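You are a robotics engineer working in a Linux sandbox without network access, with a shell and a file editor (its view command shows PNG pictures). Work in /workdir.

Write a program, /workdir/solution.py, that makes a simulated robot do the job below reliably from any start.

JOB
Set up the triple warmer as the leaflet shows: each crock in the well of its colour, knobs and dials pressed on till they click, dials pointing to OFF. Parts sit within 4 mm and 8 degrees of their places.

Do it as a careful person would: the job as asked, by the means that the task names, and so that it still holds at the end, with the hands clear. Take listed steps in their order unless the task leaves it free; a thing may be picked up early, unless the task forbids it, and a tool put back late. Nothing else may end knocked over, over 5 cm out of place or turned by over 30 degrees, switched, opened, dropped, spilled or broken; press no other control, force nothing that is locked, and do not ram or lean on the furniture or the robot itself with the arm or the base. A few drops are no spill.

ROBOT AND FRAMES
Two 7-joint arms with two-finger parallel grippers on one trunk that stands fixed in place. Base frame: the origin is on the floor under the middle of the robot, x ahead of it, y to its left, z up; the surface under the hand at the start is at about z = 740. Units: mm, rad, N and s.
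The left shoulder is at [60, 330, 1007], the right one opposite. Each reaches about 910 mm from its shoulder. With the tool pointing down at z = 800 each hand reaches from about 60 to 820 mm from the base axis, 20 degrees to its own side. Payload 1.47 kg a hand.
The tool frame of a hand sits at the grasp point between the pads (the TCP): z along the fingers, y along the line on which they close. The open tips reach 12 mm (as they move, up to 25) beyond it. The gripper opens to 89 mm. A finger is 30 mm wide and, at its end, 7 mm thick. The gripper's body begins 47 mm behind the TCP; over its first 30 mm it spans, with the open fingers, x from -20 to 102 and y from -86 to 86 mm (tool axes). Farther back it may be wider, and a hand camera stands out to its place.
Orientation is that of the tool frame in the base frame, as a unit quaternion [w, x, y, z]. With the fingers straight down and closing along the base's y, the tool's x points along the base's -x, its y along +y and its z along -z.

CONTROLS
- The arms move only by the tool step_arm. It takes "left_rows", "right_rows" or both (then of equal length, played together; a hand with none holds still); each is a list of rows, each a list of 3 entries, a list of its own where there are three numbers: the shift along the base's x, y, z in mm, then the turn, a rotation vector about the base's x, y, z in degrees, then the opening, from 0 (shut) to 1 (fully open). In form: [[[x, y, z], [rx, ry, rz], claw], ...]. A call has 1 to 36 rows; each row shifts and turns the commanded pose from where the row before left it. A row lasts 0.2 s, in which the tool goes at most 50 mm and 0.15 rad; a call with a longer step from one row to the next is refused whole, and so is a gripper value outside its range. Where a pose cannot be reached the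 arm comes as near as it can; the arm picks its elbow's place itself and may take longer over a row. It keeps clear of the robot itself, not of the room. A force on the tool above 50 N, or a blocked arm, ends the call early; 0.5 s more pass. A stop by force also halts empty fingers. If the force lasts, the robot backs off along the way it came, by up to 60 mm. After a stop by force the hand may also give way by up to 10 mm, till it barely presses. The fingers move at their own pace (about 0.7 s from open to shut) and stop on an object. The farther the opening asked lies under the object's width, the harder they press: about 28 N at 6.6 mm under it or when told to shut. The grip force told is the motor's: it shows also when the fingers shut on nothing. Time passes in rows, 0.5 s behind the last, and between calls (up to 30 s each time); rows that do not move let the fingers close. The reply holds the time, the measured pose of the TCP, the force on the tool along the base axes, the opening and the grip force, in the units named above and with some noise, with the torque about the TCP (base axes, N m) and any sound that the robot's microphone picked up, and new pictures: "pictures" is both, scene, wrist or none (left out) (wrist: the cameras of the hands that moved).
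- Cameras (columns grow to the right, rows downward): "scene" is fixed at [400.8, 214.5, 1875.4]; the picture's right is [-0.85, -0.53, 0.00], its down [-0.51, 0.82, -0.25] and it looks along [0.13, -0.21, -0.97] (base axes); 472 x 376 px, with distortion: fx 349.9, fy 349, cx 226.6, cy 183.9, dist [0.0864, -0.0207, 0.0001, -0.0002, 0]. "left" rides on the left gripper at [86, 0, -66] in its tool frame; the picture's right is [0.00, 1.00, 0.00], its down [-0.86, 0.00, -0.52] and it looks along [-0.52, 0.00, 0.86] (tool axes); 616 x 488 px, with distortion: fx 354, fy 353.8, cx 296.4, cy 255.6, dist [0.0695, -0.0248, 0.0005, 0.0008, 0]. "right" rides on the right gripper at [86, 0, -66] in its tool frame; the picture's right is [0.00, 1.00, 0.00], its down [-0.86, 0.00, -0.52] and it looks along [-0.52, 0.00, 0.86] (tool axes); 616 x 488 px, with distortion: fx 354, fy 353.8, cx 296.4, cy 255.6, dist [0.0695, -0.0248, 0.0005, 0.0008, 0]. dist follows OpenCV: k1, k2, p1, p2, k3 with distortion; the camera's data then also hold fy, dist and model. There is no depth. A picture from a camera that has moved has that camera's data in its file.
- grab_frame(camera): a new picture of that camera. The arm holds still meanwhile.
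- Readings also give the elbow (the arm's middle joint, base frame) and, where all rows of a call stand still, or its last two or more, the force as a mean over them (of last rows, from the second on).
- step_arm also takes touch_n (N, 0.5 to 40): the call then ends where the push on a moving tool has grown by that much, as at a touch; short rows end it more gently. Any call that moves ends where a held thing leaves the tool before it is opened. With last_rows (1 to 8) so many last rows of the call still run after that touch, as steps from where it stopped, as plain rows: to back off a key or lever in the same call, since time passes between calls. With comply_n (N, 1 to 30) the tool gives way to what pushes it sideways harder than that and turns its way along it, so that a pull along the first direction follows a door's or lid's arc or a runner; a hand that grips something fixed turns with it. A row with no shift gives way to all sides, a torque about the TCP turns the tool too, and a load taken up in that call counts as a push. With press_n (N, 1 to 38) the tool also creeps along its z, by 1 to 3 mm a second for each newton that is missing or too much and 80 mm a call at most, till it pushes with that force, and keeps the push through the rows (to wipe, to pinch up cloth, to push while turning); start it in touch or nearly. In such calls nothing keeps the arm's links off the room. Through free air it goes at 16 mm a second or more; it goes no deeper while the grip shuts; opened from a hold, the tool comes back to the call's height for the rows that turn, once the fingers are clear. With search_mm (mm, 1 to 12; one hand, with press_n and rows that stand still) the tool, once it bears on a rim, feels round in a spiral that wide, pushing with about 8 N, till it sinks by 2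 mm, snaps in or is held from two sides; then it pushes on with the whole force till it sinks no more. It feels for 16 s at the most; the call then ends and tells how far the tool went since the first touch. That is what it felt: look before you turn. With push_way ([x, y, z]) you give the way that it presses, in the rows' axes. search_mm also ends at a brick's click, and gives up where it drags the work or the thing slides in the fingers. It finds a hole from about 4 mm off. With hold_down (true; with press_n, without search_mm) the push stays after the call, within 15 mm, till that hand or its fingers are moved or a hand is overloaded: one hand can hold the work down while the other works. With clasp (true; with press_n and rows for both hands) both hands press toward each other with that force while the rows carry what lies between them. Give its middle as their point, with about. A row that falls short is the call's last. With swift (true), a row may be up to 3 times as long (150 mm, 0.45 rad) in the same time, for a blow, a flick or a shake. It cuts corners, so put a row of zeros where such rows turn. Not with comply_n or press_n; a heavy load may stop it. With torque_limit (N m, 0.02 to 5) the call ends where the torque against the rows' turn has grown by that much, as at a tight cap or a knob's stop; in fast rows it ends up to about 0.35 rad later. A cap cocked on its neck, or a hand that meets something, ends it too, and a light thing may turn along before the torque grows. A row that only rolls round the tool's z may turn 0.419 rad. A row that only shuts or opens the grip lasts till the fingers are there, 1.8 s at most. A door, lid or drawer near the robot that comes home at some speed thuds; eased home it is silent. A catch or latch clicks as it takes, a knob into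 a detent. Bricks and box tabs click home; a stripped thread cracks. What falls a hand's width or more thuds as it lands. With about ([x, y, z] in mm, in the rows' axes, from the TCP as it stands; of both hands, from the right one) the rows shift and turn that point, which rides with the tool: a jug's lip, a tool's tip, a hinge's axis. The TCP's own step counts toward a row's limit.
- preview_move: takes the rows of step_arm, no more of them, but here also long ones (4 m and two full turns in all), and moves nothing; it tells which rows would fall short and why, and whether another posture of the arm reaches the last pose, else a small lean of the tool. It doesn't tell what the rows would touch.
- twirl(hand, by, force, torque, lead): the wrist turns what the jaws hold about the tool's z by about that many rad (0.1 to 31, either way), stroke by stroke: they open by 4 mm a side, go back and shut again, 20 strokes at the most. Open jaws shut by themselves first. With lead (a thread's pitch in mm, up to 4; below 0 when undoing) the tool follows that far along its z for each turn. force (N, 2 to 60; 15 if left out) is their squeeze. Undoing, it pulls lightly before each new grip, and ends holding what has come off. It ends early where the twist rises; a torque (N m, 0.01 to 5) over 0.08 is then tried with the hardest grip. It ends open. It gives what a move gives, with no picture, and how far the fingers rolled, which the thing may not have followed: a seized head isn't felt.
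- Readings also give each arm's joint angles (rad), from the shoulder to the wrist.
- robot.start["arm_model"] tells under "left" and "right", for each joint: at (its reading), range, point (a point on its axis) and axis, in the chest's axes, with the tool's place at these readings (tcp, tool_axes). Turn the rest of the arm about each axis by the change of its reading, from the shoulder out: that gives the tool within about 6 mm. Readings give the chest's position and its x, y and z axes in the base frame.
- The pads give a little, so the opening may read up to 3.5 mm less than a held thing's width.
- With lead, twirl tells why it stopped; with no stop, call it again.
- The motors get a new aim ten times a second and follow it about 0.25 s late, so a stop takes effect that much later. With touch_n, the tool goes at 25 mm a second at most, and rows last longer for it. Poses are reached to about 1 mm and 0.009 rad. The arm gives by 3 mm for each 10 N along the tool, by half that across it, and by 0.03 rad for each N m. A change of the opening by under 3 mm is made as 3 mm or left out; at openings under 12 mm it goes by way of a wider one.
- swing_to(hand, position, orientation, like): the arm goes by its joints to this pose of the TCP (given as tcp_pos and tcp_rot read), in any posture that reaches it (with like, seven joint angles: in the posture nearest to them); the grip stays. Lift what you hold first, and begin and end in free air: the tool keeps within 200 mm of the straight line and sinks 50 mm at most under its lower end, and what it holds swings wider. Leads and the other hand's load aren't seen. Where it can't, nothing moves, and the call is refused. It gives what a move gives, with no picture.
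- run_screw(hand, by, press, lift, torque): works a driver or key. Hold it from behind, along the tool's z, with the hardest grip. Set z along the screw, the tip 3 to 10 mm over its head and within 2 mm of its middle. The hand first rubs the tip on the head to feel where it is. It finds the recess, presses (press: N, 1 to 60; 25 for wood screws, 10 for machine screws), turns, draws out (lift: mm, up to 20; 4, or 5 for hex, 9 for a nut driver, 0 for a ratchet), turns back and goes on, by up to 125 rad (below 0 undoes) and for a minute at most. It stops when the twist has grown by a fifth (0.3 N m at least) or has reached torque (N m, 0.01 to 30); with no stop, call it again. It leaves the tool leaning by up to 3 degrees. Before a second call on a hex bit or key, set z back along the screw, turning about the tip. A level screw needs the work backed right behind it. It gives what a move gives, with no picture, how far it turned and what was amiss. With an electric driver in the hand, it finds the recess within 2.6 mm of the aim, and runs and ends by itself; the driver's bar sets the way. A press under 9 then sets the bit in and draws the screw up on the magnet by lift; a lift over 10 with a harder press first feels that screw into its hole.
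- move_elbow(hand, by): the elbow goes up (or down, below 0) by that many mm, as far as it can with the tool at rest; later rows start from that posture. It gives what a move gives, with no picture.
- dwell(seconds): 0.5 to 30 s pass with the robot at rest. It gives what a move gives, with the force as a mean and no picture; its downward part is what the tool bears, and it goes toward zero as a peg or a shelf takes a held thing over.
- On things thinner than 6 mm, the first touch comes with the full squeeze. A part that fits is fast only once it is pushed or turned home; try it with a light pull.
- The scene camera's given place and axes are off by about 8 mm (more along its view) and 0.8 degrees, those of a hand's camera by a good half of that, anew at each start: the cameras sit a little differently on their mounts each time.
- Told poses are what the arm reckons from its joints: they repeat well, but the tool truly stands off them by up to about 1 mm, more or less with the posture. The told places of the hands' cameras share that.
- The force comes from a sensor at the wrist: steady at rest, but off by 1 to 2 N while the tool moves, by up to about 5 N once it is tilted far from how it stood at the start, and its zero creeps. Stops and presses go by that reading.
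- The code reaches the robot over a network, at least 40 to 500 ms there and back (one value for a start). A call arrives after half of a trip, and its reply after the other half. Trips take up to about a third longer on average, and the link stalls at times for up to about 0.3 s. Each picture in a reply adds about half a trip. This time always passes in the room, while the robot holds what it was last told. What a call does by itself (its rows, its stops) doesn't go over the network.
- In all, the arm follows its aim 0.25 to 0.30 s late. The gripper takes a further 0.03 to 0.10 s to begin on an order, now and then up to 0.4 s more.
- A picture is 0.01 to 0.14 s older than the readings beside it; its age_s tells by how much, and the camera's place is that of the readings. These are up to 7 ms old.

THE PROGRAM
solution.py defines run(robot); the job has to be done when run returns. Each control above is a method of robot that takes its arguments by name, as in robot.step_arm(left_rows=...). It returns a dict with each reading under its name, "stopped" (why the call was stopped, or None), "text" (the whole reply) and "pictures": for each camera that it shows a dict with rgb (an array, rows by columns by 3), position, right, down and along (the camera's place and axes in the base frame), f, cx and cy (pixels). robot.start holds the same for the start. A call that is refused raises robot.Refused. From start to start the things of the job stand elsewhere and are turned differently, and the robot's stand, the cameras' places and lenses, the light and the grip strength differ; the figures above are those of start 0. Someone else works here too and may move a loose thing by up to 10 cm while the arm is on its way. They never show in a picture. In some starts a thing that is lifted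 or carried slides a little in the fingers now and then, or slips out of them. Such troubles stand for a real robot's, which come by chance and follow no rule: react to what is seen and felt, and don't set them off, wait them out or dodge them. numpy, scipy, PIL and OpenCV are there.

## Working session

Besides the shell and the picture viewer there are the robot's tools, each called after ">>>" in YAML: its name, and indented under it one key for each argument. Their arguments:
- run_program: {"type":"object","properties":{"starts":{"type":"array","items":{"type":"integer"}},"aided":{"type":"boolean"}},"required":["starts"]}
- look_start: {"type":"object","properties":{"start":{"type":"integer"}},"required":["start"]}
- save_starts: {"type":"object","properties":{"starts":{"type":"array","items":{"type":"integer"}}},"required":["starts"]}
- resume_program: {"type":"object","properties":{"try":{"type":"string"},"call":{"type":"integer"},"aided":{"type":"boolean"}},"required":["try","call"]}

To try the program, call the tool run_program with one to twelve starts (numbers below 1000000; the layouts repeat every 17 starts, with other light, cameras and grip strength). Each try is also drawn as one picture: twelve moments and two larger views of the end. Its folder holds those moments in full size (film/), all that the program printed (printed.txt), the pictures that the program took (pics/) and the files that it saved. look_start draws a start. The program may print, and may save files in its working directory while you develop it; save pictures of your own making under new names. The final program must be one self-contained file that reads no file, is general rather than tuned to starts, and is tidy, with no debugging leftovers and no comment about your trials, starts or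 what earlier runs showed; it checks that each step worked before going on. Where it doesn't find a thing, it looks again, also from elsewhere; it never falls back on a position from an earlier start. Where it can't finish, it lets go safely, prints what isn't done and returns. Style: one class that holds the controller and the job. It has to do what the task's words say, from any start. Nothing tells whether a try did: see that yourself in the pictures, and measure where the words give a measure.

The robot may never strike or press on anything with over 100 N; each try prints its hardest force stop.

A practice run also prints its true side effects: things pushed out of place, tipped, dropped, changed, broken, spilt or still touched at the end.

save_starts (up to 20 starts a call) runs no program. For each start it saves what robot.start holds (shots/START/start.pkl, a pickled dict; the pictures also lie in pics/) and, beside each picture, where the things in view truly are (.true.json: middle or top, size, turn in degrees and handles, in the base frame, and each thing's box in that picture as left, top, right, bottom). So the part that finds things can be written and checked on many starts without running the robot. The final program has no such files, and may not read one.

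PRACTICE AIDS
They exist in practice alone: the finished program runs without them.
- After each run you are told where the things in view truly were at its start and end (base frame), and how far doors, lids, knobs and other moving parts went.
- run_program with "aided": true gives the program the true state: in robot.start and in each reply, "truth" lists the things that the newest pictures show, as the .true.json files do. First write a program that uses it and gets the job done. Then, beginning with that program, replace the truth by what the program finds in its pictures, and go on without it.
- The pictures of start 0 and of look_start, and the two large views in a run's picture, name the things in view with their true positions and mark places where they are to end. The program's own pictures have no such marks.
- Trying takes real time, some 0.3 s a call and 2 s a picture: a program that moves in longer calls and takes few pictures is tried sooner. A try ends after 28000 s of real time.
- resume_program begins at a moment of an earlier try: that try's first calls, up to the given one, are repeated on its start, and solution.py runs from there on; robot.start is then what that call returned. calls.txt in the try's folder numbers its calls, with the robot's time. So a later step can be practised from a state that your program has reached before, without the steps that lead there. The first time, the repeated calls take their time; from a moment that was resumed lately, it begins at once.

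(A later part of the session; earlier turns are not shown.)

```bash
cd /workdir; ls; wc -l src/*.py dev/*.py | tail -60; cat build.sh
```

```text
build.sh
dev
pics
runs
shots
solution.py
src
start0
   246 src/a_geometry.py
   227 src/b_vision.py
    68 src/c_models.py
   197 src/d_parts.py
   117 src/e_scene.py
   123 src/f_plan.py
   808 src/g_job.py
    25 dev/an.py
    74 dev/base.py
    16 dev/e1.py
    28 dev/e2.py
    24 dev/e3.py
    59 dev/e4.py
    14 dev/e5.py
    11 dev/ed.py
     6 dev/g1.py
    28 dev/g2.py
    22 dev/g3.py
    37 dev/geo.py
    18 dev/kin.py
    58 dev/ld.py
    16 dev/ns.py
    32 dev/opt.py
    11 dev/q1.py
     9 dev/q10.py
    10 dev/q11.py
     9 dev/q12.py
     9 dev/q13.py
    44 dev/q2.py
    22 dev/q3.py
     8 dev/q4.py
    19 dev/q5.py
    12 dev/q6.py
    18 dev/q7.py
    10 dev/q8.py
     8 dev/q9.py
    21 dev/sheet.py
    12 dev/show.py
    80 dev/survey.py
    10 dev/sv.py
    14 dev/t1.py
    18 dev/t2.py
    25 dev/t3.py
    13 dev/t4.py
    13 dev/t5.py
    18 dev/t6.py
    11 dev/t7.py
    22 dev/t8.py
    82 dev/tail.py
  2782 total
cd /workdir; cat src/*.py > solution.py; [ "$1" = final ] || cat dev/tail.py >> solution.py; (cd /tmp && python -c "
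import sys; sys.dont_write_bytecode=True; sys.path.insert(0,'/workdir'); import solution")
```

```bash
cd /workdir; cat src/a_geometry.py src/b_vision.py
```

```text
"""Sets up the triple warmer in the leaflet's order: lid rests, dials, crocks, lids, knobs, spoon cup.

The hand cameras are calibrated on the warmer's deck.  Parts are found and measured by fitting
their outlines to pictures.  Grips are chosen so that the arm reaches both the part and its seat
without touching anything; where no such grip exists, the part is set down on the way.

Units are mm, N and degrees (joints: rad).  Poses are 4 x 4 matrices, often stacked.
"""
import functools
import itertools
from types import SimpleNamespace as Record

import cv2
import numpy as np
from scipy.ndimage import maximum_filter
from scipy.spatial.transform import Rotation

# ---------------------------------------------------------------------------------------------
# Poses
# ---------------------------------------------------------------------------------------------

UP = np.array([0.0, 0.0, 1.0])


def unit(vectors):
    vectors = np.asarray(vectors, float)
    return vectors / np.maximum(np.linalg.norm(vectors, axis=-1, keepdims=True), 1e-9)


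def shift(x=0.0, y=0.0, z=0.0):
    offsets = np.stack(np.broadcast_arrays(x, y, z), -1)
    poses = np.tile(np.eye(4), offsets.shape[:-1] + (1, 1))
    poses[..., :3, 3] = offsets
    return poses


def turn(axis, degrees):
    """Rotation about the axis 'x', 'y' or 'z'."""
    angle = np.radians(degrees)
    i, j = {"x": (1, 2), "y": (2, 0), "z": (0, 1)}[axis]
    poses = np.tile(np.eye(4), np.shape(angle) + (1, 1))
    poses[..., i, i] = poses[..., j, j] = np.cos(angle)
    poses[..., j, i], poses[..., i, j] = np.sin(angle), -np.sin(angle)
    return poses


def twist(step):
    """Pose from a shift followed by a rotation vector (six numbers)."""
    pose = shift(*step[:3])
    pose[:3, :3] = Rotation.from_rotvec(step[3:], degrees=True).as_matrix()
    return pose


def untwist(pose):
    return np.r_[pose[:3, 3], Rotation.from_matrix(pose[:3, :3]).as_rotvec(degrees=True)]


def inverse(poses):
    return np.linalg.inv(poses)


def carry(poses, points):
    """The points as the poses place them."""
    return np.asarray(points, float) @ np.swapaxes(poses[..., :3, :3], -1, -2) + poses[..., None, :3, 3]


def spot(pose, x=0.0, y=0.0, z=0.0):
    return pose[..., :3, :3] @ np.array([x, y, z], float) + pose[..., :3, 3]


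def angle_between(a, b):
    return np.degrees(np.arccos(np.clip(np.sum(unit(a) * unit(b), -1), -1, 1)))


def heading(vector):
    return np.degrees(np.arctan2(vector[..., 1], vector[..., 0]))


def wrapped(degrees, period=360):
    return (degrees + period / 2) % period - period / 2


# ---------------------------------------------------------------------------------------------
# Solids: functions that give the signed distance of points.  An obstacle is a pose and a solid.
# ---------------------------------------------------------------------------------------------

def bounded(*excesses):
    """Signed distance to a shape from the distances to its bounds in perpendicular directions."""
    outside = np.sqrt(sum(np.maximum(excess, 0) ** 2 for excess in excesses))
    return outside + np.minimum(np.maximum.reduce(excesses), 0)


def box(*limits):
    middle, half = np.mean(limits, 1), np.ptp(limits, axis=1) / 2
    return lambda points: bounded(*np.moveaxis(np.abs(points - middle) - half, -1, 0))


def polygon_field(corners, cell=0.25, border=40):
    """Signed distance to a polygon, as a function of its two coordinates."""
    low, high = corners.min(0) - border, corners.max(0) + border
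    inside = np.zeros(np.int32((high - low) / cell) + 2, np.uint8)
    cv2.fillPoly(inside, [np.int32(np.round((corners - low) / cell))[:, ::-1]], 1)
    table = cell * (cv2.distanceTransform(1 - inside, cv2.DIST_L2, 5) - cv2.distanceTransform(inside, cv2.DIST_L2, 5))

    def field(a, b):
        near_a, near_b = np.clip(a, low[0], high[0]), np.clip(b, low[1], high[1])
        row, column = np.int32((near_a - low[0]) / cell + 0.5), np.int32((near_b - low[1]) / cell + 0.5)
        return table[row, column] + np.maximum(np.abs(a - near_a), np.abs(b - near_b))
    return field


def clearance(centres, radii, obstacles, enough=30.0):
    """Least gap between each set of balls and the obstacles."""
    gaps = np.full(centres.shape[:-2], enough)
    if not centres.size:
        return gaps
    flat = centres.reshape(-1, *centres.shape[-2:])
    middles = flat.mean(0)
    spreads = np.linalg.norm(flat - middles, axis=-1).max(0) + radii + enough
    for pose, solid in obstacles:
        into = inverse(pose)
        near = solid(carry(into, middles)) < spreads
        if near.any():
            gaps = np.minimum(gaps, (solid(carry(into, centres[..., near, :])) - radii[near]).min(-1))
    return gaps


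def sight_lines(points, eye, length):
    return points[:, None] + np.arange(1.0, length, 2.5)[:, None] * unit(eye - points)[:, None]


def in_sight(points, eye, screens):
    """Which points no obstacle hides from an eye."""
    if not screens or not len(points):
        return np.ones(len(points), bool)
    return clearance(sight_lines(points, eye, 150), np.zeros(60), screens, 1.0) > -0.2


# ---------------------------------------------------------------------------------------------
# The arms and grippers
# ---------------------------------------------------------------------------------------------

HANDS = ("left", "right")
SIDE = {"left": 1, "right": -1}
SHOULDER = {hand: np.array([60.0, 330.0 * side, 1007.0]) for hand, side in SIDE.items()}
UPPER_ARM, FOREARM = np.array([52.5, 0.0, 293.0]), np.array([-77.5, 0.0, 342.5])
WRIST_OFFSET, WRIST_TO_TCP = 76.0, 247.0
UPWARD_STRAIN = 2.0
FULL_OPENING = 89.0
CAMERA_AT = np.array([86.0, 0.0, -66.0])
CAMERA_LEAN = 31.1
POINT_DOWN = turn("x", 180)


def joint_signs(hand):
    """The left arm's rolling joints count the other way round."""
    return np.where(np.arange(7) % 2, 1, -SIDE[hand])


def arm_frames(hand, joints):
    """Frames of the elbow, the wrist and the tool at these joint angles."""
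    q = np.moveaxis(np.degrees(joints * joint_signs(hand)), -1, 0)
    elbow = shift(*SHOULDER[hand]) @ turn("z", q[0]) @ turn("y", q[1]) @ turn("z", q[2]) @ shift(*UPPER_ARM)
    wrist = elbow @ turn("y", q[3]) @ shift(*FOREARM) @ turn("z", q[4]) @ turn("y", q[5])
    return elbow, wrist, wrist @ shift(-WRIST_OFFSET, 0, WRIST_TO_TCP) @ turn("z", q[6] + 180)


def posture(hand, tools):
    """Joint angles that reach tool poses with the elbow upright, and the strain of each.

    The strain grows toward full stretch, joint limits and the straight wrist; it is infinite
    where the pose is out of comfortable reach.  The wrist is bent upward only where nothing else serves.
    """
    joints, strain = bent_posture(hand, tools.reshape(-1, 4, 4), 1)
    others = np.flatnonzero(np.isinf(strain) & (tools[..., 2, 2].ravel() > -0.9))
    if len(others):
        upward, extra = bent_posture(hand, tools.reshape(-1, 4, 4)[others], -1)
        others, upward, extra = (values[np.isfinite(extra)] for values in (others, upward, extra))
        joints[others], strain[others] = upward, extra + UPWARD_STRAIN
    return joints.reshape(tools.shape[:-2] + (7,)), strain.reshape(tools.shape[:-2])


def bent_posture(hand, tools, way):
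    """Like posture, with the wrist bent downward (1) or upward (-1)."""
    upper, fore = np.linalg.norm(UPPER_ARM), np.linalg.norm(FOREARM)
    upper_lean, fore_lean = np.arctan2(UPPER_ARM[0], UPPER_ARM[2]), np.arctan2(FOREARM[0], FOREARM[2])
    flange = tools @ turn("z", 180)
    root = spot(tools, z=-WRIST_TO_TCP) - SHOULDER[hand]
    inward = -np.einsum("...ij,...i->...j", flange[..., :2, :2], root[..., :2])
    q7 = np.arctan2(-inward[..., 1], inward[..., 0])
    for _ in range(10):
        offset = np.cos(q7)[..., None] * flange[..., :3, 0] - np.sin(q7)[..., None] * flange[..., :3, 1]
        wrist = root + WRIST_OFFSET * offset
        out, stretch = np.hypot(wrist[..., 0], wrist[..., 1]), np.linalg.norm(wrist, axis=-1)
        bend = np.arccos(np.clip((stretch ** 2 - upper ** 2 - fore ** 2) / (2 * upper * fore), -1, 1))
        q1 = np.arctan2(wrist[..., 1], wrist[..., 0])
        q2 = (np.arctan2(out, wrist[..., 2]) - upper_lean
              - np.arctan2(fore * np.sin(bend), upper + fore * np.cos(bend)))
        q4 = bend + upper_lean - fore_lean
        rest = turn("y", -np.degrees(q2 + q4)) @ turn("z", -np.degrees(q1)) @ flange
        q5, q6 = np.arctan2(way * rest[..., 1, 2], way * rest[..., 0, 2]), way * np.arccos(np.clip(rest[..., 2, 2], -1, 1))
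        last, q7 = q7, np.arctan2(way * rest[..., 2, 1], -way * rest[..., 2, 0])
    loads = np.array([(stretch - 560) / 80, (0.8 - np.abs(q6)) / 0.45, (q6 - 2.0) / 0.6, (-1.1 - q6) / 0.4,
                      (np.abs(q7) - 1.6) / 1.2, (np.abs(q5) - 0.9) / 0.8, (q4 - 2.5) / 0.4, (230 - out) / 110,
                      (np.abs(q1) - 1.0) / 0.5])
    reached = (loads.max(0) < 1) & (np.abs(q7 - last) < 0.01)
    strain = np.where(reached, (np.maximum(loads, 0) ** 2).sum(0), np.inf)
    return np.stack([q1, q2, 0 * q1, q4, q5, q6, q7], -1) * joint_signs(hand), strain


def arm_balls(hand, joints):
    """Centres and radii of balls that cover the arm; its housings bulge to the outer side."""
    elbow, wrist, tool = arm_frames(hand, joints)
    fore = [spot(elbow) + part * (spot(wrist) - spot(elbow)) for part in (0.25, 0.5, 0.75)]
    bulge = 58 * SIDE[hand] * wrist[..., :3, 1]
    centres = [spot(elbow, x=-UPPER_ARM[0]), spot(elbow), *fore, spot(wrist), spot(tool, z=-WRIST_TO_TCP),
               spot(elbow, y=72 * SIDE[hand]), spot(wrist) + bulge, spot(wrist) + bulge - 70 * unit(spot(wrist) - spot(elbow))]
    return np.stack(centres, -2), np.array([62.0, 66, 66, 60, 55, 62, 46, 56, 45, 42])


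def tip_reach(opening):
    """How far the fingertips stand beyond the TCP; they move on an arc."""
    return np.sqrt(55.0 ** 2 - (opening / 2 - 9) ** 2) - 30.2


def finger_balls(opening):
    """Rows of centre and radius, in the tool frame."""
    half, tip = opening / 2, tip_reach(opening)
    balls = [(x, half + y, tip, 0) for x in (-15, 0, 15) for y in (0, 7)]
    balls += [(x, half + 3.5, tip - z, 3.5) for x in (-11.5, 0, 11.5) for z in (3.5, 12, 22, 32)]
    balls += [(x, half + 7, tip - z, 6.5) for x in (-4, 4) for z in (16, 26, 36)]
    balls += [(0, half + y, tip - z, 10) for y, z in ((11, 47), (22, 55), (34, 62), (45, 69))]
    return np.array([(x, side * y, z, r) for x, y, z, r in balls for side in (1, -1)])


GRIPPER_BODY = np.array(
    [(x, y, -58, 13) for x in (-11, 11) for y in (-40, -20, 0, 20, 40)]
    + [(0, y, -92, 31) for y in (-24, 0, 24)] + [(0, y, -130, 39) for y in (-12, 12)]
    + [(0, 0, -170, 52), (0, 0, -205, 44), (-44, 0, -93, 25), (-44, 0, -108, 22),
       (93, 0, -80, 21), (70, 0, -98, 10), (50, 0, -112, 10)], float)


def gripper_balls(opening):
    return np.vstack([finger_balls(opening), GRIPPER_BODY])


# ---------------------------------------------------------------------------------------------
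# Pictures
# ---------------------------------------------------------------------------------------------

def make_view(picture, hand, tool, opening, mount):
    """A picture with its camera's pose, its edge maps and the mask of what the fingers leave free."""
    told = shift(*picture["position"])
    told[:3, :3] = Rotation.from_matrix(np.c_[picture["right"], picture["down"], picture["along"]]).as_matrix()
    view = Record(hand=hand, tool=tool, opening=opening, told=told, centre=(picture["cx"], picture["cy"]),
                  focal=(picture["f"], picture.get("fy", picture["f"])), dist=picture.get("dist", np.zeros(5)))
    view.rgb = cv2.GaussianBlur(picture["rgb"].astype(np.float32), (0, 0), 0.8)
    level = np.log(view.rgb + 25)
    grey = level.mean(2, keepdims=True)
    tone = grey + 2.5 * (level - grey)
    dx, dy = (cv2.Sobel(tone, cv2.CV_32F, *order, scale=0.125) for order in ((1, 0), (0, 1)))
    xx, yy, xy = (dx * dx).sum(2), (dy * dy).sum(2), (dx * dy).sum(2)
    view.faint = 0.02 + 1.5 * float(np.sqrt(np.median(xx + yy)))
    view.edges = np.dstack([xx - yy, 2 * xy]) / (xx + yy + view.faint ** 2)[..., None]
    view.wide_edges = cv2.GaussianBlur(view.edges, (0, 0), 1.2)
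    mount_camera(view, mount)
    return view


def mount_camera(view, mount):
    """Corrects a view by the camera's error on its mount (None while unknown) and masks the fingers."""
    view.eye = view.told if mount is None else view.told @ mount
    view.free = np.zeros(view.rgb.shape[:2], np.float32)
    view.free[4:-4, 4:-4] = 1
    half, tip, spare = view.opening / 2, tip_reach(view.opening), 7 if mount is None else 1
    pieces = [(15, (0, 7.5), (0, 45)), (11, (0, 14), (9, 45)), (14, (2, 23), (36, 56)), (7, (8, 54), (46, 75))]
    for side, (width, across, back) in itertools.product((1, -1), pieces):
        corners = itertools.product((-width - spare, width + spare), across + np.array([-spare, spare]),
                                    back + np.array([-spare, 0]))
        pixels = project(view, carry(view.tool, [(x, side * (half + y), tip - z) for x, y, z in corners]))
        cv2.fillConvexPoly(view.free, cv2.convexHull(np.int32(pixels)), 0)


def project(view, points):
    local = (points - view.eye[:3, 3]) @ view.eye[:3, :3]
    depth = np.maximum(local[..., 2], 1.0)
    x, y = np.clip(local[..., 0] / depth, -1.6, 1.6), np.clip(local[..., 1] / depth, -1.6, 1.6)
    k1, k2, p1, p2 = view.dist[:4]
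    square = x * x + y * y
    gain = 1 + square * (k1 + k2 * np.minimum(square, 1.5))
    u = x * gain + 2 * p1 * x * y + p2 * (square + 2 * x * x)
    v = y * gain + 2 * p2 * x * y + p1 * (square + 2 * y * y)
    return np.stack([u * view.focal[0] + view.centre[0], v * view.focal[1] + view.centre[1]], -1)


def sample(image, pixels):
    if not pixels.size:
        return np.zeros(pixels.shape[:-1] + image.shape[2:], np.float32)
    grid = np.float32(pixels).reshape(-1, pixels.shape[-2], 2)
    return cv2.remap(image, grid, None, cv2.INTER_LINEAR).reshape(pixels.shape[:-1] + image.shape[2:])


def in_picture(view, points, tangents):
    """Pixels of contour points, the contour's normals there, and which of them the picture shows."""
    pixels = project(view, points)
    along = unit(project(view, points + 0.2 * tangents) - pixels)
    return pixels, np.stack([along[..., 1], -along[..., 0]], -1), sample(view.free, pixels) > 0.99


def edge_support(view, points, tangents):
    """For each contour point, how clearly an edge of its direction lies there (up to 1), and if it shows."""
    pixels, normals, shown = in_picture(view, points, tangents)
    nx, ny = np.moveaxis(normals, -1, 0)
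    edges = sample(view.edges, pixels)
    return (edges[..., 0] * (nx * nx - ny * ny) + edges[..., 1] * 2 * nx * ny) * shown, shown


def rough_support(view, points, tangents, offsets):
    """Like edge_support, but less exacting, for each of several small shifts of the contour."""
    pixels, normals, _ = in_picture(view, points, tangents)
    middle = points.mean(0)
    pixels = pixels + (project(view, middle + offsets) - project(view, middle))[:, None]
    nx, ny = normals.T
    edges, shown = sample(view.wide_edges, pixels), sample(view.free, pixels)
    return (edges[..., 0] * (nx * nx - ny * ny) + edges[..., 1] * 2 * nx * ny) * shown, shown


def find_edges(view, points, tangents, reach):
    """The edge pixel across each contour point, within a reach in pixels, with normal and weight."""
    pixels, normals, shown = in_picture(view, points, tangents)
    offsets = np.arange(-reach - 1, reach + 1.1, 0.5)
    colours = sample(view.rgb, pixels[:, None] + offsets[:, None] * normals[:, None]) + 25
    grey = colours.mean(2, keepdims=True)
    tones = (grey + 2.5 * (colours - grey)) / grey.mean(1, keepdims=True)
    slopes, offsets = np.linalg.norm(tones[:, 2:] - tones[:, :-2], axis=-1), offsets[1:-1]
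    peaks = (slopes[:, 1:-1] >= slopes[:, :-2]) & (slopes[:, 1:-1] > slopes[:, 2:])
    appeal = peaks * np.sqrt(slopes[:, 1:-1]) * np.exp(-(offsets[1:-1] / reach) ** 2)
    best, rows = appeal.argmax(1) + 1, np.arange(len(points))
    before, peak, after = (slopes[rows, best + k] for k in (-1, 0, 1))
    exact = offsets[best] + np.clip(0.25 * (after - before) / (2 * peak - before - after + 1e-9), -0.25, 0.25)
    found = pixels + exact[:, None] * normals
    weights = shown * peaks.any(1) * peak ** 2 / (peak ** 2 + view.faint ** 2) * (sample(view.free, found) > 0.99)
    return found, normals, weights


def pixel_rates(view, points, normals, frame):
    """How far the points move across their contour in the picture for each twist of their frame."""
    nudged = project(view, points[:, None] + 0.1 * np.eye(3)) - project(view, points)[:, None]
    rates = np.einsum("nij,nj->ni", nudged, normals) / 0.1
    return np.c_[rates @ frame[:3, :3], np.radians(np.cross(points - frame[:3, 3], rates)) @ frame[:3, :3]]


def fit(outline, frame, views, slack, screens=(), rounds=((8, 6, 4), (3, 2, 2))):
    """Moves a frame until the outline that it carries lies on the pictures' edges.

    outline(eye) gives points and tangents as seen from an eye, all in the frame.
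    slack is how far each of the frame's six twists is expected to be off.
    """
    stiffness, step = np.diag(1 / np.square(slack, dtype=float)), np.zeros(6)
    for reaches in rounds:
        curves = [seen_outline(outline, frame @ twist(step), view, screens) for view in views]
        for reach in reaches:
            current = frame @ twist(step)
            rates, misses, weights = [np.zeros((0, 6))], [[]], [[]]
            for view, curve in zip(views, curves):
                if len(curve[0]):
                    points, tangents = placed(current, curve)
                    found, normals, weight = find_edges(view, points, tangents, reach)
                    rates.append(pixel_rates(view, points, normals, current))
                    misses.append(np.sum((found - project(view, points)) * normals, 1))
                    weights.append(weight)
            step += robust_step(np.vstack(rates), np.hstack(misses), np.hstack(weights), reach, stiffness, step)
    return frame @ twist(step)


def robust_step(rates, misses, weights, reach, stiffness, so_far):
    step = np.zeros(len(so_far))
    for scale in reach * np.array([1.0, 0.5, 0.3, 0.25]):
        trust = weights / (1 + ((misses - rates @ step) / scale) ** 2) ** 2
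        step = np.linalg.solve(rates.T * trust @ rates + stiffness, rates.T * trust @ misses - stiffness @ so_far)
    return step


def placed(frame, curve):
    return carry(frame, curve[0]), curve[1] @ frame[:3, :3].T


def seen_outline(outline, frame, view, screens=()):
    """The part of an outline that a view shows, in the outline's own frame."""
    points, tangents = outline(spot(inverse(frame) @ view.eye))
    there = carry(frame, points)
    shown = sample(view.free, project(view, there)) > 0.99
    shown[shown] = in_sight(there[shown], spot(view.eye), screens)
    return points[shown], tangents[shown]


def support(outline, frame, views, screens=()):
    """Mean edge support of the outline over the views; it falls off where little of the outline shows."""
    values = [edge_support(view, *placed(frame, seen_outline(outline, frame, view, screens)))[0] for view in views]
    return float(np.sum(np.hstack(values)) / (sum(map(len, values)) + 10))


def without_outlines(view, things, screens):
    """A copy of a view in which the edges of these things, each a pose and an outline, are wiped out."""
    keep = np.ones(view.free.shape, np.float32)
    for pose, outline in things:
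        points, tangents = placed(pose, seen_outline(outline, pose, view, screens))
        for start, end in zip(project(view, points - 3 * tangents), project(view, points + 3 * tangents)):
            cv2.line(keep, np.int32(start.round()).tolist(), np.int32(end.round()).tolist(), 0, 3)
    edges = view.edges * keep[..., None]
    return Record(**{**vars(view), "edges": edges, "wide_edges": cv2.GaussianBlur(edges, (0, 0), 1.2)})


def circle(radius, z=0.0, x=0.0, y=0.0):
    angles = np.linspace(0, 2 * np.pi, int(20 + 1.2 * radius), endpoint=False)
    ring = np.c_[np.cos(angles), np.sin(angles), 0 * angles]
    return ring * radius + (x, y, z), np.cross(UP, ring)


def line(start, end, spacing=3.0):
    start, end = np.array(start, float), np.array(end, float)
    count = max(2, int(np.linalg.norm(end - start) / spacing))
    points = start + (np.arange(count)[:, None] + 0.5) / count * (end - start)
    return points, np.tile(unit(end - start), (count, 1))


def joined(curves):
    return np.vstack([curve[0] for curve in curves]), np.vstack([curve[1] for curve in curves])


def plan_grid(middle, half, cell):
    """Points of a level grid; rows run along x and columns along y."""
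    xs, ys = (np.arange(m - h, m + h, cell) for m, h in zip(middle[:2], half))
    return np.stack([*np.meshgrid(xs, ys, indexing="ij"), np.full((len(xs), len(ys)), middle[2])], -1)


def plan_edges(view, grid):
    """The picture's edge map, laid out on a level grid, and where the picture covers the grid."""
    pixels = project(view, grid)
    edges, covered = sample(view.edges, pixels), sample(view.free, pixels)
    angle = np.arctan2(edges[..., 1], edges[..., 0]) / 2
    normal = np.dstack([np.cos(angle), np.sin(angle)])
    across_rows, across_columns = (np.sum(np.gradient(pixels, axis=axis) * normal, -1) for axis in (0, 1))
    angle = 2 * np.arctan2(across_columns, across_rows)
    strength = np.linalg.norm(edges, axis=-1) * covered
    return np.float32(np.dstack([np.cos(angle), np.sin(angle)]) * strength[..., None]), covered


def plan_support(edges, covered, curve, cell):
    """Mean edge support of a level curve put on every grid point, and the share of it that shows."""
    points, tangents = curve
    half = int(np.abs(points[:, :2]).max() / cell) + 2
    rows, columns = np.int32(np.round(points[:, :2] / cell) + half).T
    angle = 2 * np.arctan2(tangents[:, 0], -tangents[:, 1])
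    sums = []
    for image, values in ((edges[..., 0], np.cos(angle)), (edges[..., 1], np.sin(angle)), (covered, 1.0)):
        kernel = np.zeros((2 * half + 1,) * 2, np.float32)
        np.add.at(kernel, (rows, columns), values / len(points))
        sums.append(cv2.filter2D(np.ascontiguousarray(image), -1, kernel, borderType=cv2.BORDER_CONSTANT))
    return (sums[0] + sums[1]) / np.maximum(sums[2], 0.6), sums[2]


def colour_at(views, points):
    """Median colour of the points that the views show, or None."""
    pixels = [project(view, points) for view in views]
    seen = np.vstack([sample(view.rgb, at)[sample(view.free, at) > 0.99] for view, at in zip(views, pixels)])
    return np.median(seen, 0) if len(seen) > 3 else None


def redness(colour):
    return np.log((colour[..., 0] + 5) / (colour[..., 1] + 5))
```

```bash
cd /workdir; cat src/c_models.py src/d_parts.py
```

```text
# ---------------------------------------------------------------------------------------------
# The warmer.  Its frame lies in the middle of the deck, x toward the slots, y toward OFF.
# ---------------------------------------------------------------------------------------------

TABLE_Z, DECK_HEIGHT = 740.0, 68.0
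STATIONS = {"red": 120.0, "cream": 0.0, "green": -120.0}
WELL_X, SLOT_X, SHAFT_X, POCKET = 13.0, 81.0, -69.0, (-62.5, -60.0)
RING = joined([circle(54.45), circle(44.9)])
DECK = joined(
    [circle(radius, 0, WELL_X, y) for y in STATIONS.values() for radius in (54.45, 44.9)]
    + [line((SLOT_X + x, y - 15, 0), (SLOT_X + x, y + 15, 0)) for y in STATIONS.values() for x in (-6.8, 6.8)]
    + [line((x, -183, 0), (x, 183, 0), 6) for x in (-95, 95)]
    + [line((-93, y, 0), (93, y, 0), 6) for y in (-185, 185)]
    + [circle(17.8, 0, *POCKET)])
WARMER_BLOCK = box((-95, 95), (-185, 185), (-DECK_HEIGHT, 0))
WELL_DEPTH, SLOT_DEPTH, POCKET_DEPTH = 46.0, 20.0, 25.0


def warmer_solid(points):
    x, y, z = np.moveaxis(points, -1, 0)
    aside = y - STATIONS["red"] * np.clip(np.round(y / STATIONS["red"]), -1, 1)
    hollows = (np.maximum(np.hypot(x - WELL_X, aside) - 44.9, -WELL_DEPTH - z),
               np.maximum(np.maximum(np.abs(x - SLOT_X) - 3.5, np.abs(aside) - 15.5), -SLOT_DEPTH - z),
               np.maximum(np.hypot(x - POCKET[0], y - POCKET[1]) - 17.8, -POCKET_DEPTH - z))
    return np.maximum(WARMER_BLOCK(points), -np.minimum.reduce(hollows))


def deck_outline(eye):
    return DECK


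def locate_deck(view):
    """The warmer's rough frame from its three coloured rings, or None."""
    cell = 2.0
    grid = plan_grid((600, 0, TABLE_Z + DECK_HEIGHT), (350, 480), cell)
    rings = maximum_filter(plan_support(*plan_edges(view, grid), RING, cell)[0], 3)
    options = []
    for yaw in range(-40, 41):
        step = np.int32(np.round(spot(turn("z", yaw), y=STATIONS["red"])[:2] / cell))
        row = (np.roll(rings, step, (0, 1)) + rings + np.roll(rings, -step, (0, 1))) / 3
        best = np.unravel_index(row.argmax(), row.shape)
        options.append((row[best], shift(*grid[best]) @ turn("z", yaw) @ shift(-WELL_X)))
    score, frame = max(options, key=lambda option: option[0])
    red, green = (colour_at([view], carry(frame, circle(50, 0, WELL_X, STATIONS[name])[0]))
                  for name in ("red", "green"))
    if score < 0.4 or red is None or green is None:
        return None
    return frame if redness(red) > redness(green) + 0.4 else None


def calibrate(frame, views):
    """Fits the deck and the camera's error on its mount together; returns the deck's frame and the mount."""
    stiffness = np.diag(1 / np.square([30, 30, 3, 0.05, 0.05, 5, 5, 5, 5, 0.5, 0.5, 0.5]))
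    step = np.zeros(12)
    for reach in (16, 14, 12, 10, 8, 6, 4, 3, 2, 2, 2):
        current, mount = frame @ twist(step[:6]), twist(step[6:])
        rates, misses, weights = [], [], []
        for view in views:
            view.eye = view.told @ mount
            points, tangents = placed(current, DECK)
            found, normals, weight = find_edges(view, points, tangents, reach)
            rates.append(np.c_[pixel_rates(view, points, normals, current), -pixel_rates(view, points, normals, view.eye)])
            misses.append(np.sum((found - project(view, points)) * normals, 1))
            weights.append(0.2 * weight)
        step += robust_step(np.vstack(rates), np.hstack(misses), np.hstack(weights), reach, stiffness, step)
    return frame @ twist(step[:6]), twist(step[6:])


# ---------------------------------------------------------------------------------------------
# The parts.  A part's frame lies in the middle of its foot, z toward its top.
# ---------------------------------------------------------------------------------------------

def lathe(*profile):
    """Shape of a turned part.  The profile lists r, z and the corner's radius, out along the foot
    and back over the top; a radius of None marks a corner that shows no edge."""
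    corners = np.array([corner[:2] for corner in profile], float)
    sides = unit(np.roll(corners, -1, 0) - corners)
    normals = np.c_[sides[:, 1], -sides[:, 0]]
    cuts = np.array([[0.8 * (corner[2] or 0)] for corner in profile])
    chamfered = np.hstack([corners - cuts * np.roll(sides, 1, 0), corners + cuts * sides]).reshape(-1, 2)
    field = polygon_field(np.where((chamfered == 0) & [True, False], -30, chamfered))

    def solid(points):
        return field(np.hypot(points[..., 0], points[..., 1]), points[..., 2])

    def rim(index, eye):
        corner, fillet, before, after = corners[index], profile[index][2], normals[index - 1], normals[index]
        points, tangents = circle(*corner)
        outward, sight = np.cross(tangents, UP), eye - points
        sight = np.c_[np.sum(sight * outward, 1), sight[:, 2]]
        first, second = sight @ before, sight @ after
        skyline = first * second < 0
        normal = unit(np.where(skyline[:, None], np.abs(np.c_[second, first]) @ [before, after], before + after))
        inset = fillet * (normal - (before + after) / (1 + before @ after))
        shown = skyline | ((first > 0) & (fillet < 1.5))
        return (points + inset[:, :1] * outward + inset[:, 1:] * UP)[shown], tangents[shown]

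    def flanks(index, eye):
        (r0, z0), (r1, z1), (out, up) = corners[index], corners[index + 1], normals[index]
        cosine = (out * r0 + up * (z0 - eye[2])) / (out * np.hypot(*eye[:2]) + 1e-9)
        angles = heading(eye) + np.degrees(np.arccos(cosine)) * np.array([1, -1]) if abs(cosine) < 0.9 else []
        return [placed(turn("z", angle), line((r0, 0, z0 + 1), (r1, 0, z1 - 1))) for angle in angles]

    def outline(eye):
        curves = [rim(i, eye) for i, corner in enumerate(profile) if corner[2] is not None]
        for i in range(len(profile) - 1):
            if profile[i + 1][1] - profile[i][1] > 5:
                curves += flanks(i, eye)
        return unhidden(joined(curves), solid, eye)

    hull = np.vstack([circle(r, z)[0][::3] for r, z in corners if r > 0])
    return Record(solid=solid, outline=outline, hull=hull, radius=corners[:, 0].max(), height=corners[:, 1].max())


def plate(half_thickness, *half_profile):
    """Shape of a flat, symmetric part; the profile lists y and z from the foot upward."""
    right = np.array(half_profile, float)
    corners = np.vstack([right, right[::-1] * [-1, 1]])
    field = polygon_field(corners)
    edges = joined([line((x, *a), (x, *b)) for x in (-half_thickness, half_thickness)
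                    for a, b in zip(corners, np.roll(corners, -1, 0))])
    sides = np.cross(edges[1], [1, 0, 0])

    def solid(points):
        return bounded(np.abs(points[..., 0]) - half_thickness, field(points[..., 1], points[..., 2]))

    def outline(eye):
        sight = eye - edges[0]
        skyline = np.sum(sight * sides, 1) * sight[:, 0] * edges[0][:, 0] < 0
        return unhidden((edges[0][skyline], edges[1][skyline]), solid, eye)

    return Record(solid=solid, outline=outline, hull=edges[0][::4], radius=right[:, 0].max(), height=right[:, 1].max())


def unhidden(curve, solid, eye):
    shown = solid(sight_lines(curve[0], eye, 100)).min(1) > -0.6
    return curve[0][shown], curve[1][shown]


SHAPES = {
    "rest": plate(3, (15, 0), (15, 31), (27, 51.5), (26.9, 84.7), (13.6, 84.7), (10.2, 60), (5, 56)),
    "dial": lathe((0, 13, None), (3.3, 13, None), (3.3, 0, 0), (15.5, 0, 0.5), (15.65, 16.9, 0), (14.35, 18, 0),
                  (0, 18, None)),
    "crock": lathe((0, 0, None), (44.2, 0, 3.8), (44.2, 63.5, None), (51, 63.5, 2), (51, 75, 1.4), (47.2, 75, 0),
                   (47.2, 68, None), (39.9, 68, 0), (39.9, 5, None), (0, 5, None)),
    "lid": lathe((0, 8, None), (39.7, 0, None), (44.5, 0, 0), (44.5, 5, 0.8), (39.7, 5, 0), (11.2, 12, 0),
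                 (11.2, 14, 0), (6.2, 14, None), (6.2, 28, 1.4), (0, 28, None)),
    "knob": lathe((0, 15, None), (7, 15, None), (7, 0, 0), (10.4, 0, 1), (10.4, 15, None), (15, 18.5, 3.5),
                  (15, 27, 2.4), (0, 27, None)),
    "cup": lathe((0, 0, None), (17, 0, 3), (17, 62, 0.5), (13.75, 62, 0), (13.75, 3, None), (0, 3, None)),
}
MARK = joined([line((2.5, y, 18), (13.8, y, 18), 1.4) for y in (-1.65, 1.65)] + [line((1.9, -1.1, 18), (1.9, 1.1, 18), 0.7)])
RESTING_TILTS = {"rest": (0, 90), "dial": (0, 28, 90, 180), "crock": (0,), "lid": (0,), "knob": (0, 82, 180),
                 "cup": (0, 90, 180)}
ANY_TILT = range(0, 181, 18)
LEDGES = {"crock": (5, 68), "lid": (6,)}


def stance(kind, tilt, yaw):
    """Pose of a part that rests on z = 0 with its middle over the origin."""
    shape = SHAPES[kind]
    pose = turn("z", yaw) @ turn("y", tilt) @ shift(z=-shape.height / 2)
    return shift(z=-carry(pose, shape.hull)[..., 2].min(-1)) @ pose


def stances(kind, tilts):
    for tilt in tilts:
        step = 360 if tilt % 180 == 0 and kind != "rest" else 45 if tilt < 45 and kind != "rest" else 20
        for yaw in range(0, 360, step):
            yield tilt, stance(kind, tilt, yaw)


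def middle_of(kind, pose):
    return spot(pose, z=SHAPES[kind].height / 2)


def tilt_of(pose):
    return angle_between(pose[..., :3, 2], UP)


def levelled(kind, pose):
    return shift(*middle_of(kind, pose)) @ turn("z", heading(pose[:3, 0])) @ shift(z=-SHAPES[kind].height / 2)


def fit_part(kind, pose, views, screens, slack, pivot=None, marked=False, **options):
    """Fits a part's pose.  The slack counts in the pivot's frame, by default a level one at the part's middle."""
    pivot = shift(*middle_of(kind, pose)) if pivot is None else pivot
    inner = inverse(pivot) @ pose

    def outline(eye):
        eye = spot(inverse(inner), *eye)
        return placed(inner, joined([SHAPES[kind].outline(eye)] + [MARK] * int(marked and angle_between(eye, UP) < 68)))
    return fit(outline, pivot, views, slack, screens, **options) @ inner


def best_fit(kind, starts, views, screens, slack):
    """The best of the poses that these near ones lead to, and its support."""
    poses = [fit_part(kind, start, views, screens, slack, start, rounds=((4, 3), (2, 2))) for start in starts]
    return max(((pose, support(SHAPES[kind].outline, pose, views, screens)) for pose in poses), key=lambda fit: fit[1])


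def rate(kind, pose, views, screens):
    """How well a part at this pose matches the pictures.

    The support is that of the outline's weaker sides, so that a stray line alone doesn't count.
    The evidence also grows with the length of outline that is matched.
    """
    curves = [placed(pose, seen_outline(SHAPES[kind].outline, pose, view, screens)) for view in views]
    values = np.hstack([edge_support(view, *curve)[0] for view, curve in zip(views, curves)])
    if len(values) < 12:
        return 0.0, 0.0
    sides = np.int32((heading(joined(curves)[0] - middle_of(kind, pose)) + 180) / 60) % 6
    means = np.bincount(sides, values, 6) / (np.bincount(sides, minlength=6) + 1)
    return np.sort(means)[:3].mean(), np.sum(values - 0.3)


def refined(kind, pose, views, screens):
    """The match that a rough pose leads to."""
    pose = fit_part(kind, pose, views, screens, (4, 4, 4, 6, 6, 6), rounds=((5, 4, 3), (3, 2)))
    support, evidence = rate(kind, pose, views, screens)
    return Record(kind=kind, pose=pose, support=support, evidence=evidence)


def hunt(kind, views, place, reach, floors, screens, tilts):
    """The best match of a part that rests within reach of a place, at any of these tilts."""
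    shape = SHAPES[kind]
    offsets = plan_grid((0, 0, 0), (reach + 0.1, reach + 0.1), 3.0).reshape(-1, 3)
    guesses = []
    for floor, (tilt, pose) in itertools.product(floors, stances(kind, tilts)):
        pose = shift(place[0], place[1], floor) @ pose
        sums, counts = np.zeros(len(offsets)), np.full(len(offsets), 6.0)
        for view in views:
            points, tangents = placed(pose, shape.outline(spot(inverse(pose) @ view.eye)))
            some = slice(None, None, 1 + len(points) // 45)
            values, shown = rough_support(view, points[some], tangents[some], offsets)
            sums, counts = sums + values.sum(1), counts + shown.sum(1)
        best = np.argmax(sums / counts)
        guesses.append((sums[best] / counts[best], tilt, shift(*offsets[best]) @ pose))
    guesses.sort(key=lambda guess: -guess[0])
    leaders = [guess for tilt in tilts for guess in [guess for guess in guesses if guess[1] == tilt][:2]]
    matches = [refined(kind, guess[2], views, screens) for guess in sorted(leaders, key=lambda guess: -guess[0])[:8]]
    return max(matches, key=lambda match: match.evidence)


def with_pointer(pose, views, screens):
    """A dial's pose, spun so that its x follows the red mark; None where no mark shows."""
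    angles = np.arange(0, 360, 3.0)
    spokes = carry(pose @ turn("z", angles), [(r, 0, SHAPES["dial"].height) for r in (6, 8, 10, 12)])
    sums, counts = np.zeros(len(angles)), np.full(len(angles), 1e-6)
    for view in views:
        pixels = project(view, spokes)
        shown = (sample(view.free, pixels) > 0.99) & (angle_between(pose[:3, 2], spot(view.eye) - spot(pose)) < 72)
        shown &= in_sight(spokes.reshape(-1, 3), spot(view.eye), screens).reshape(shown.shape)
        if shown.any():
            red = redness(sample(view.rgb, pixels))
            sums, counts = sums + ((red - np.median(red[shown])) * shown).sum(1), counts + shown.sum(1)
    red = sums / counts
    if red.max() < 0.12:
        return None
    offsets = wrapped(angles - angles[red.argmax()])
    weights = np.maximum(red - 0.3 * red.max(), 0) * (np.abs(offsets) < 30)
    pose = pose @ turn("z", angles[red.argmax()] + np.average(offsets, weights=weights))
    return fit_part("dial", pose, views, screens, (1, 1, 0.5, 0.5, 0.5, 10), pose, marked=True, rounds=((4, 3, 2), (2, 2, 2)))
```

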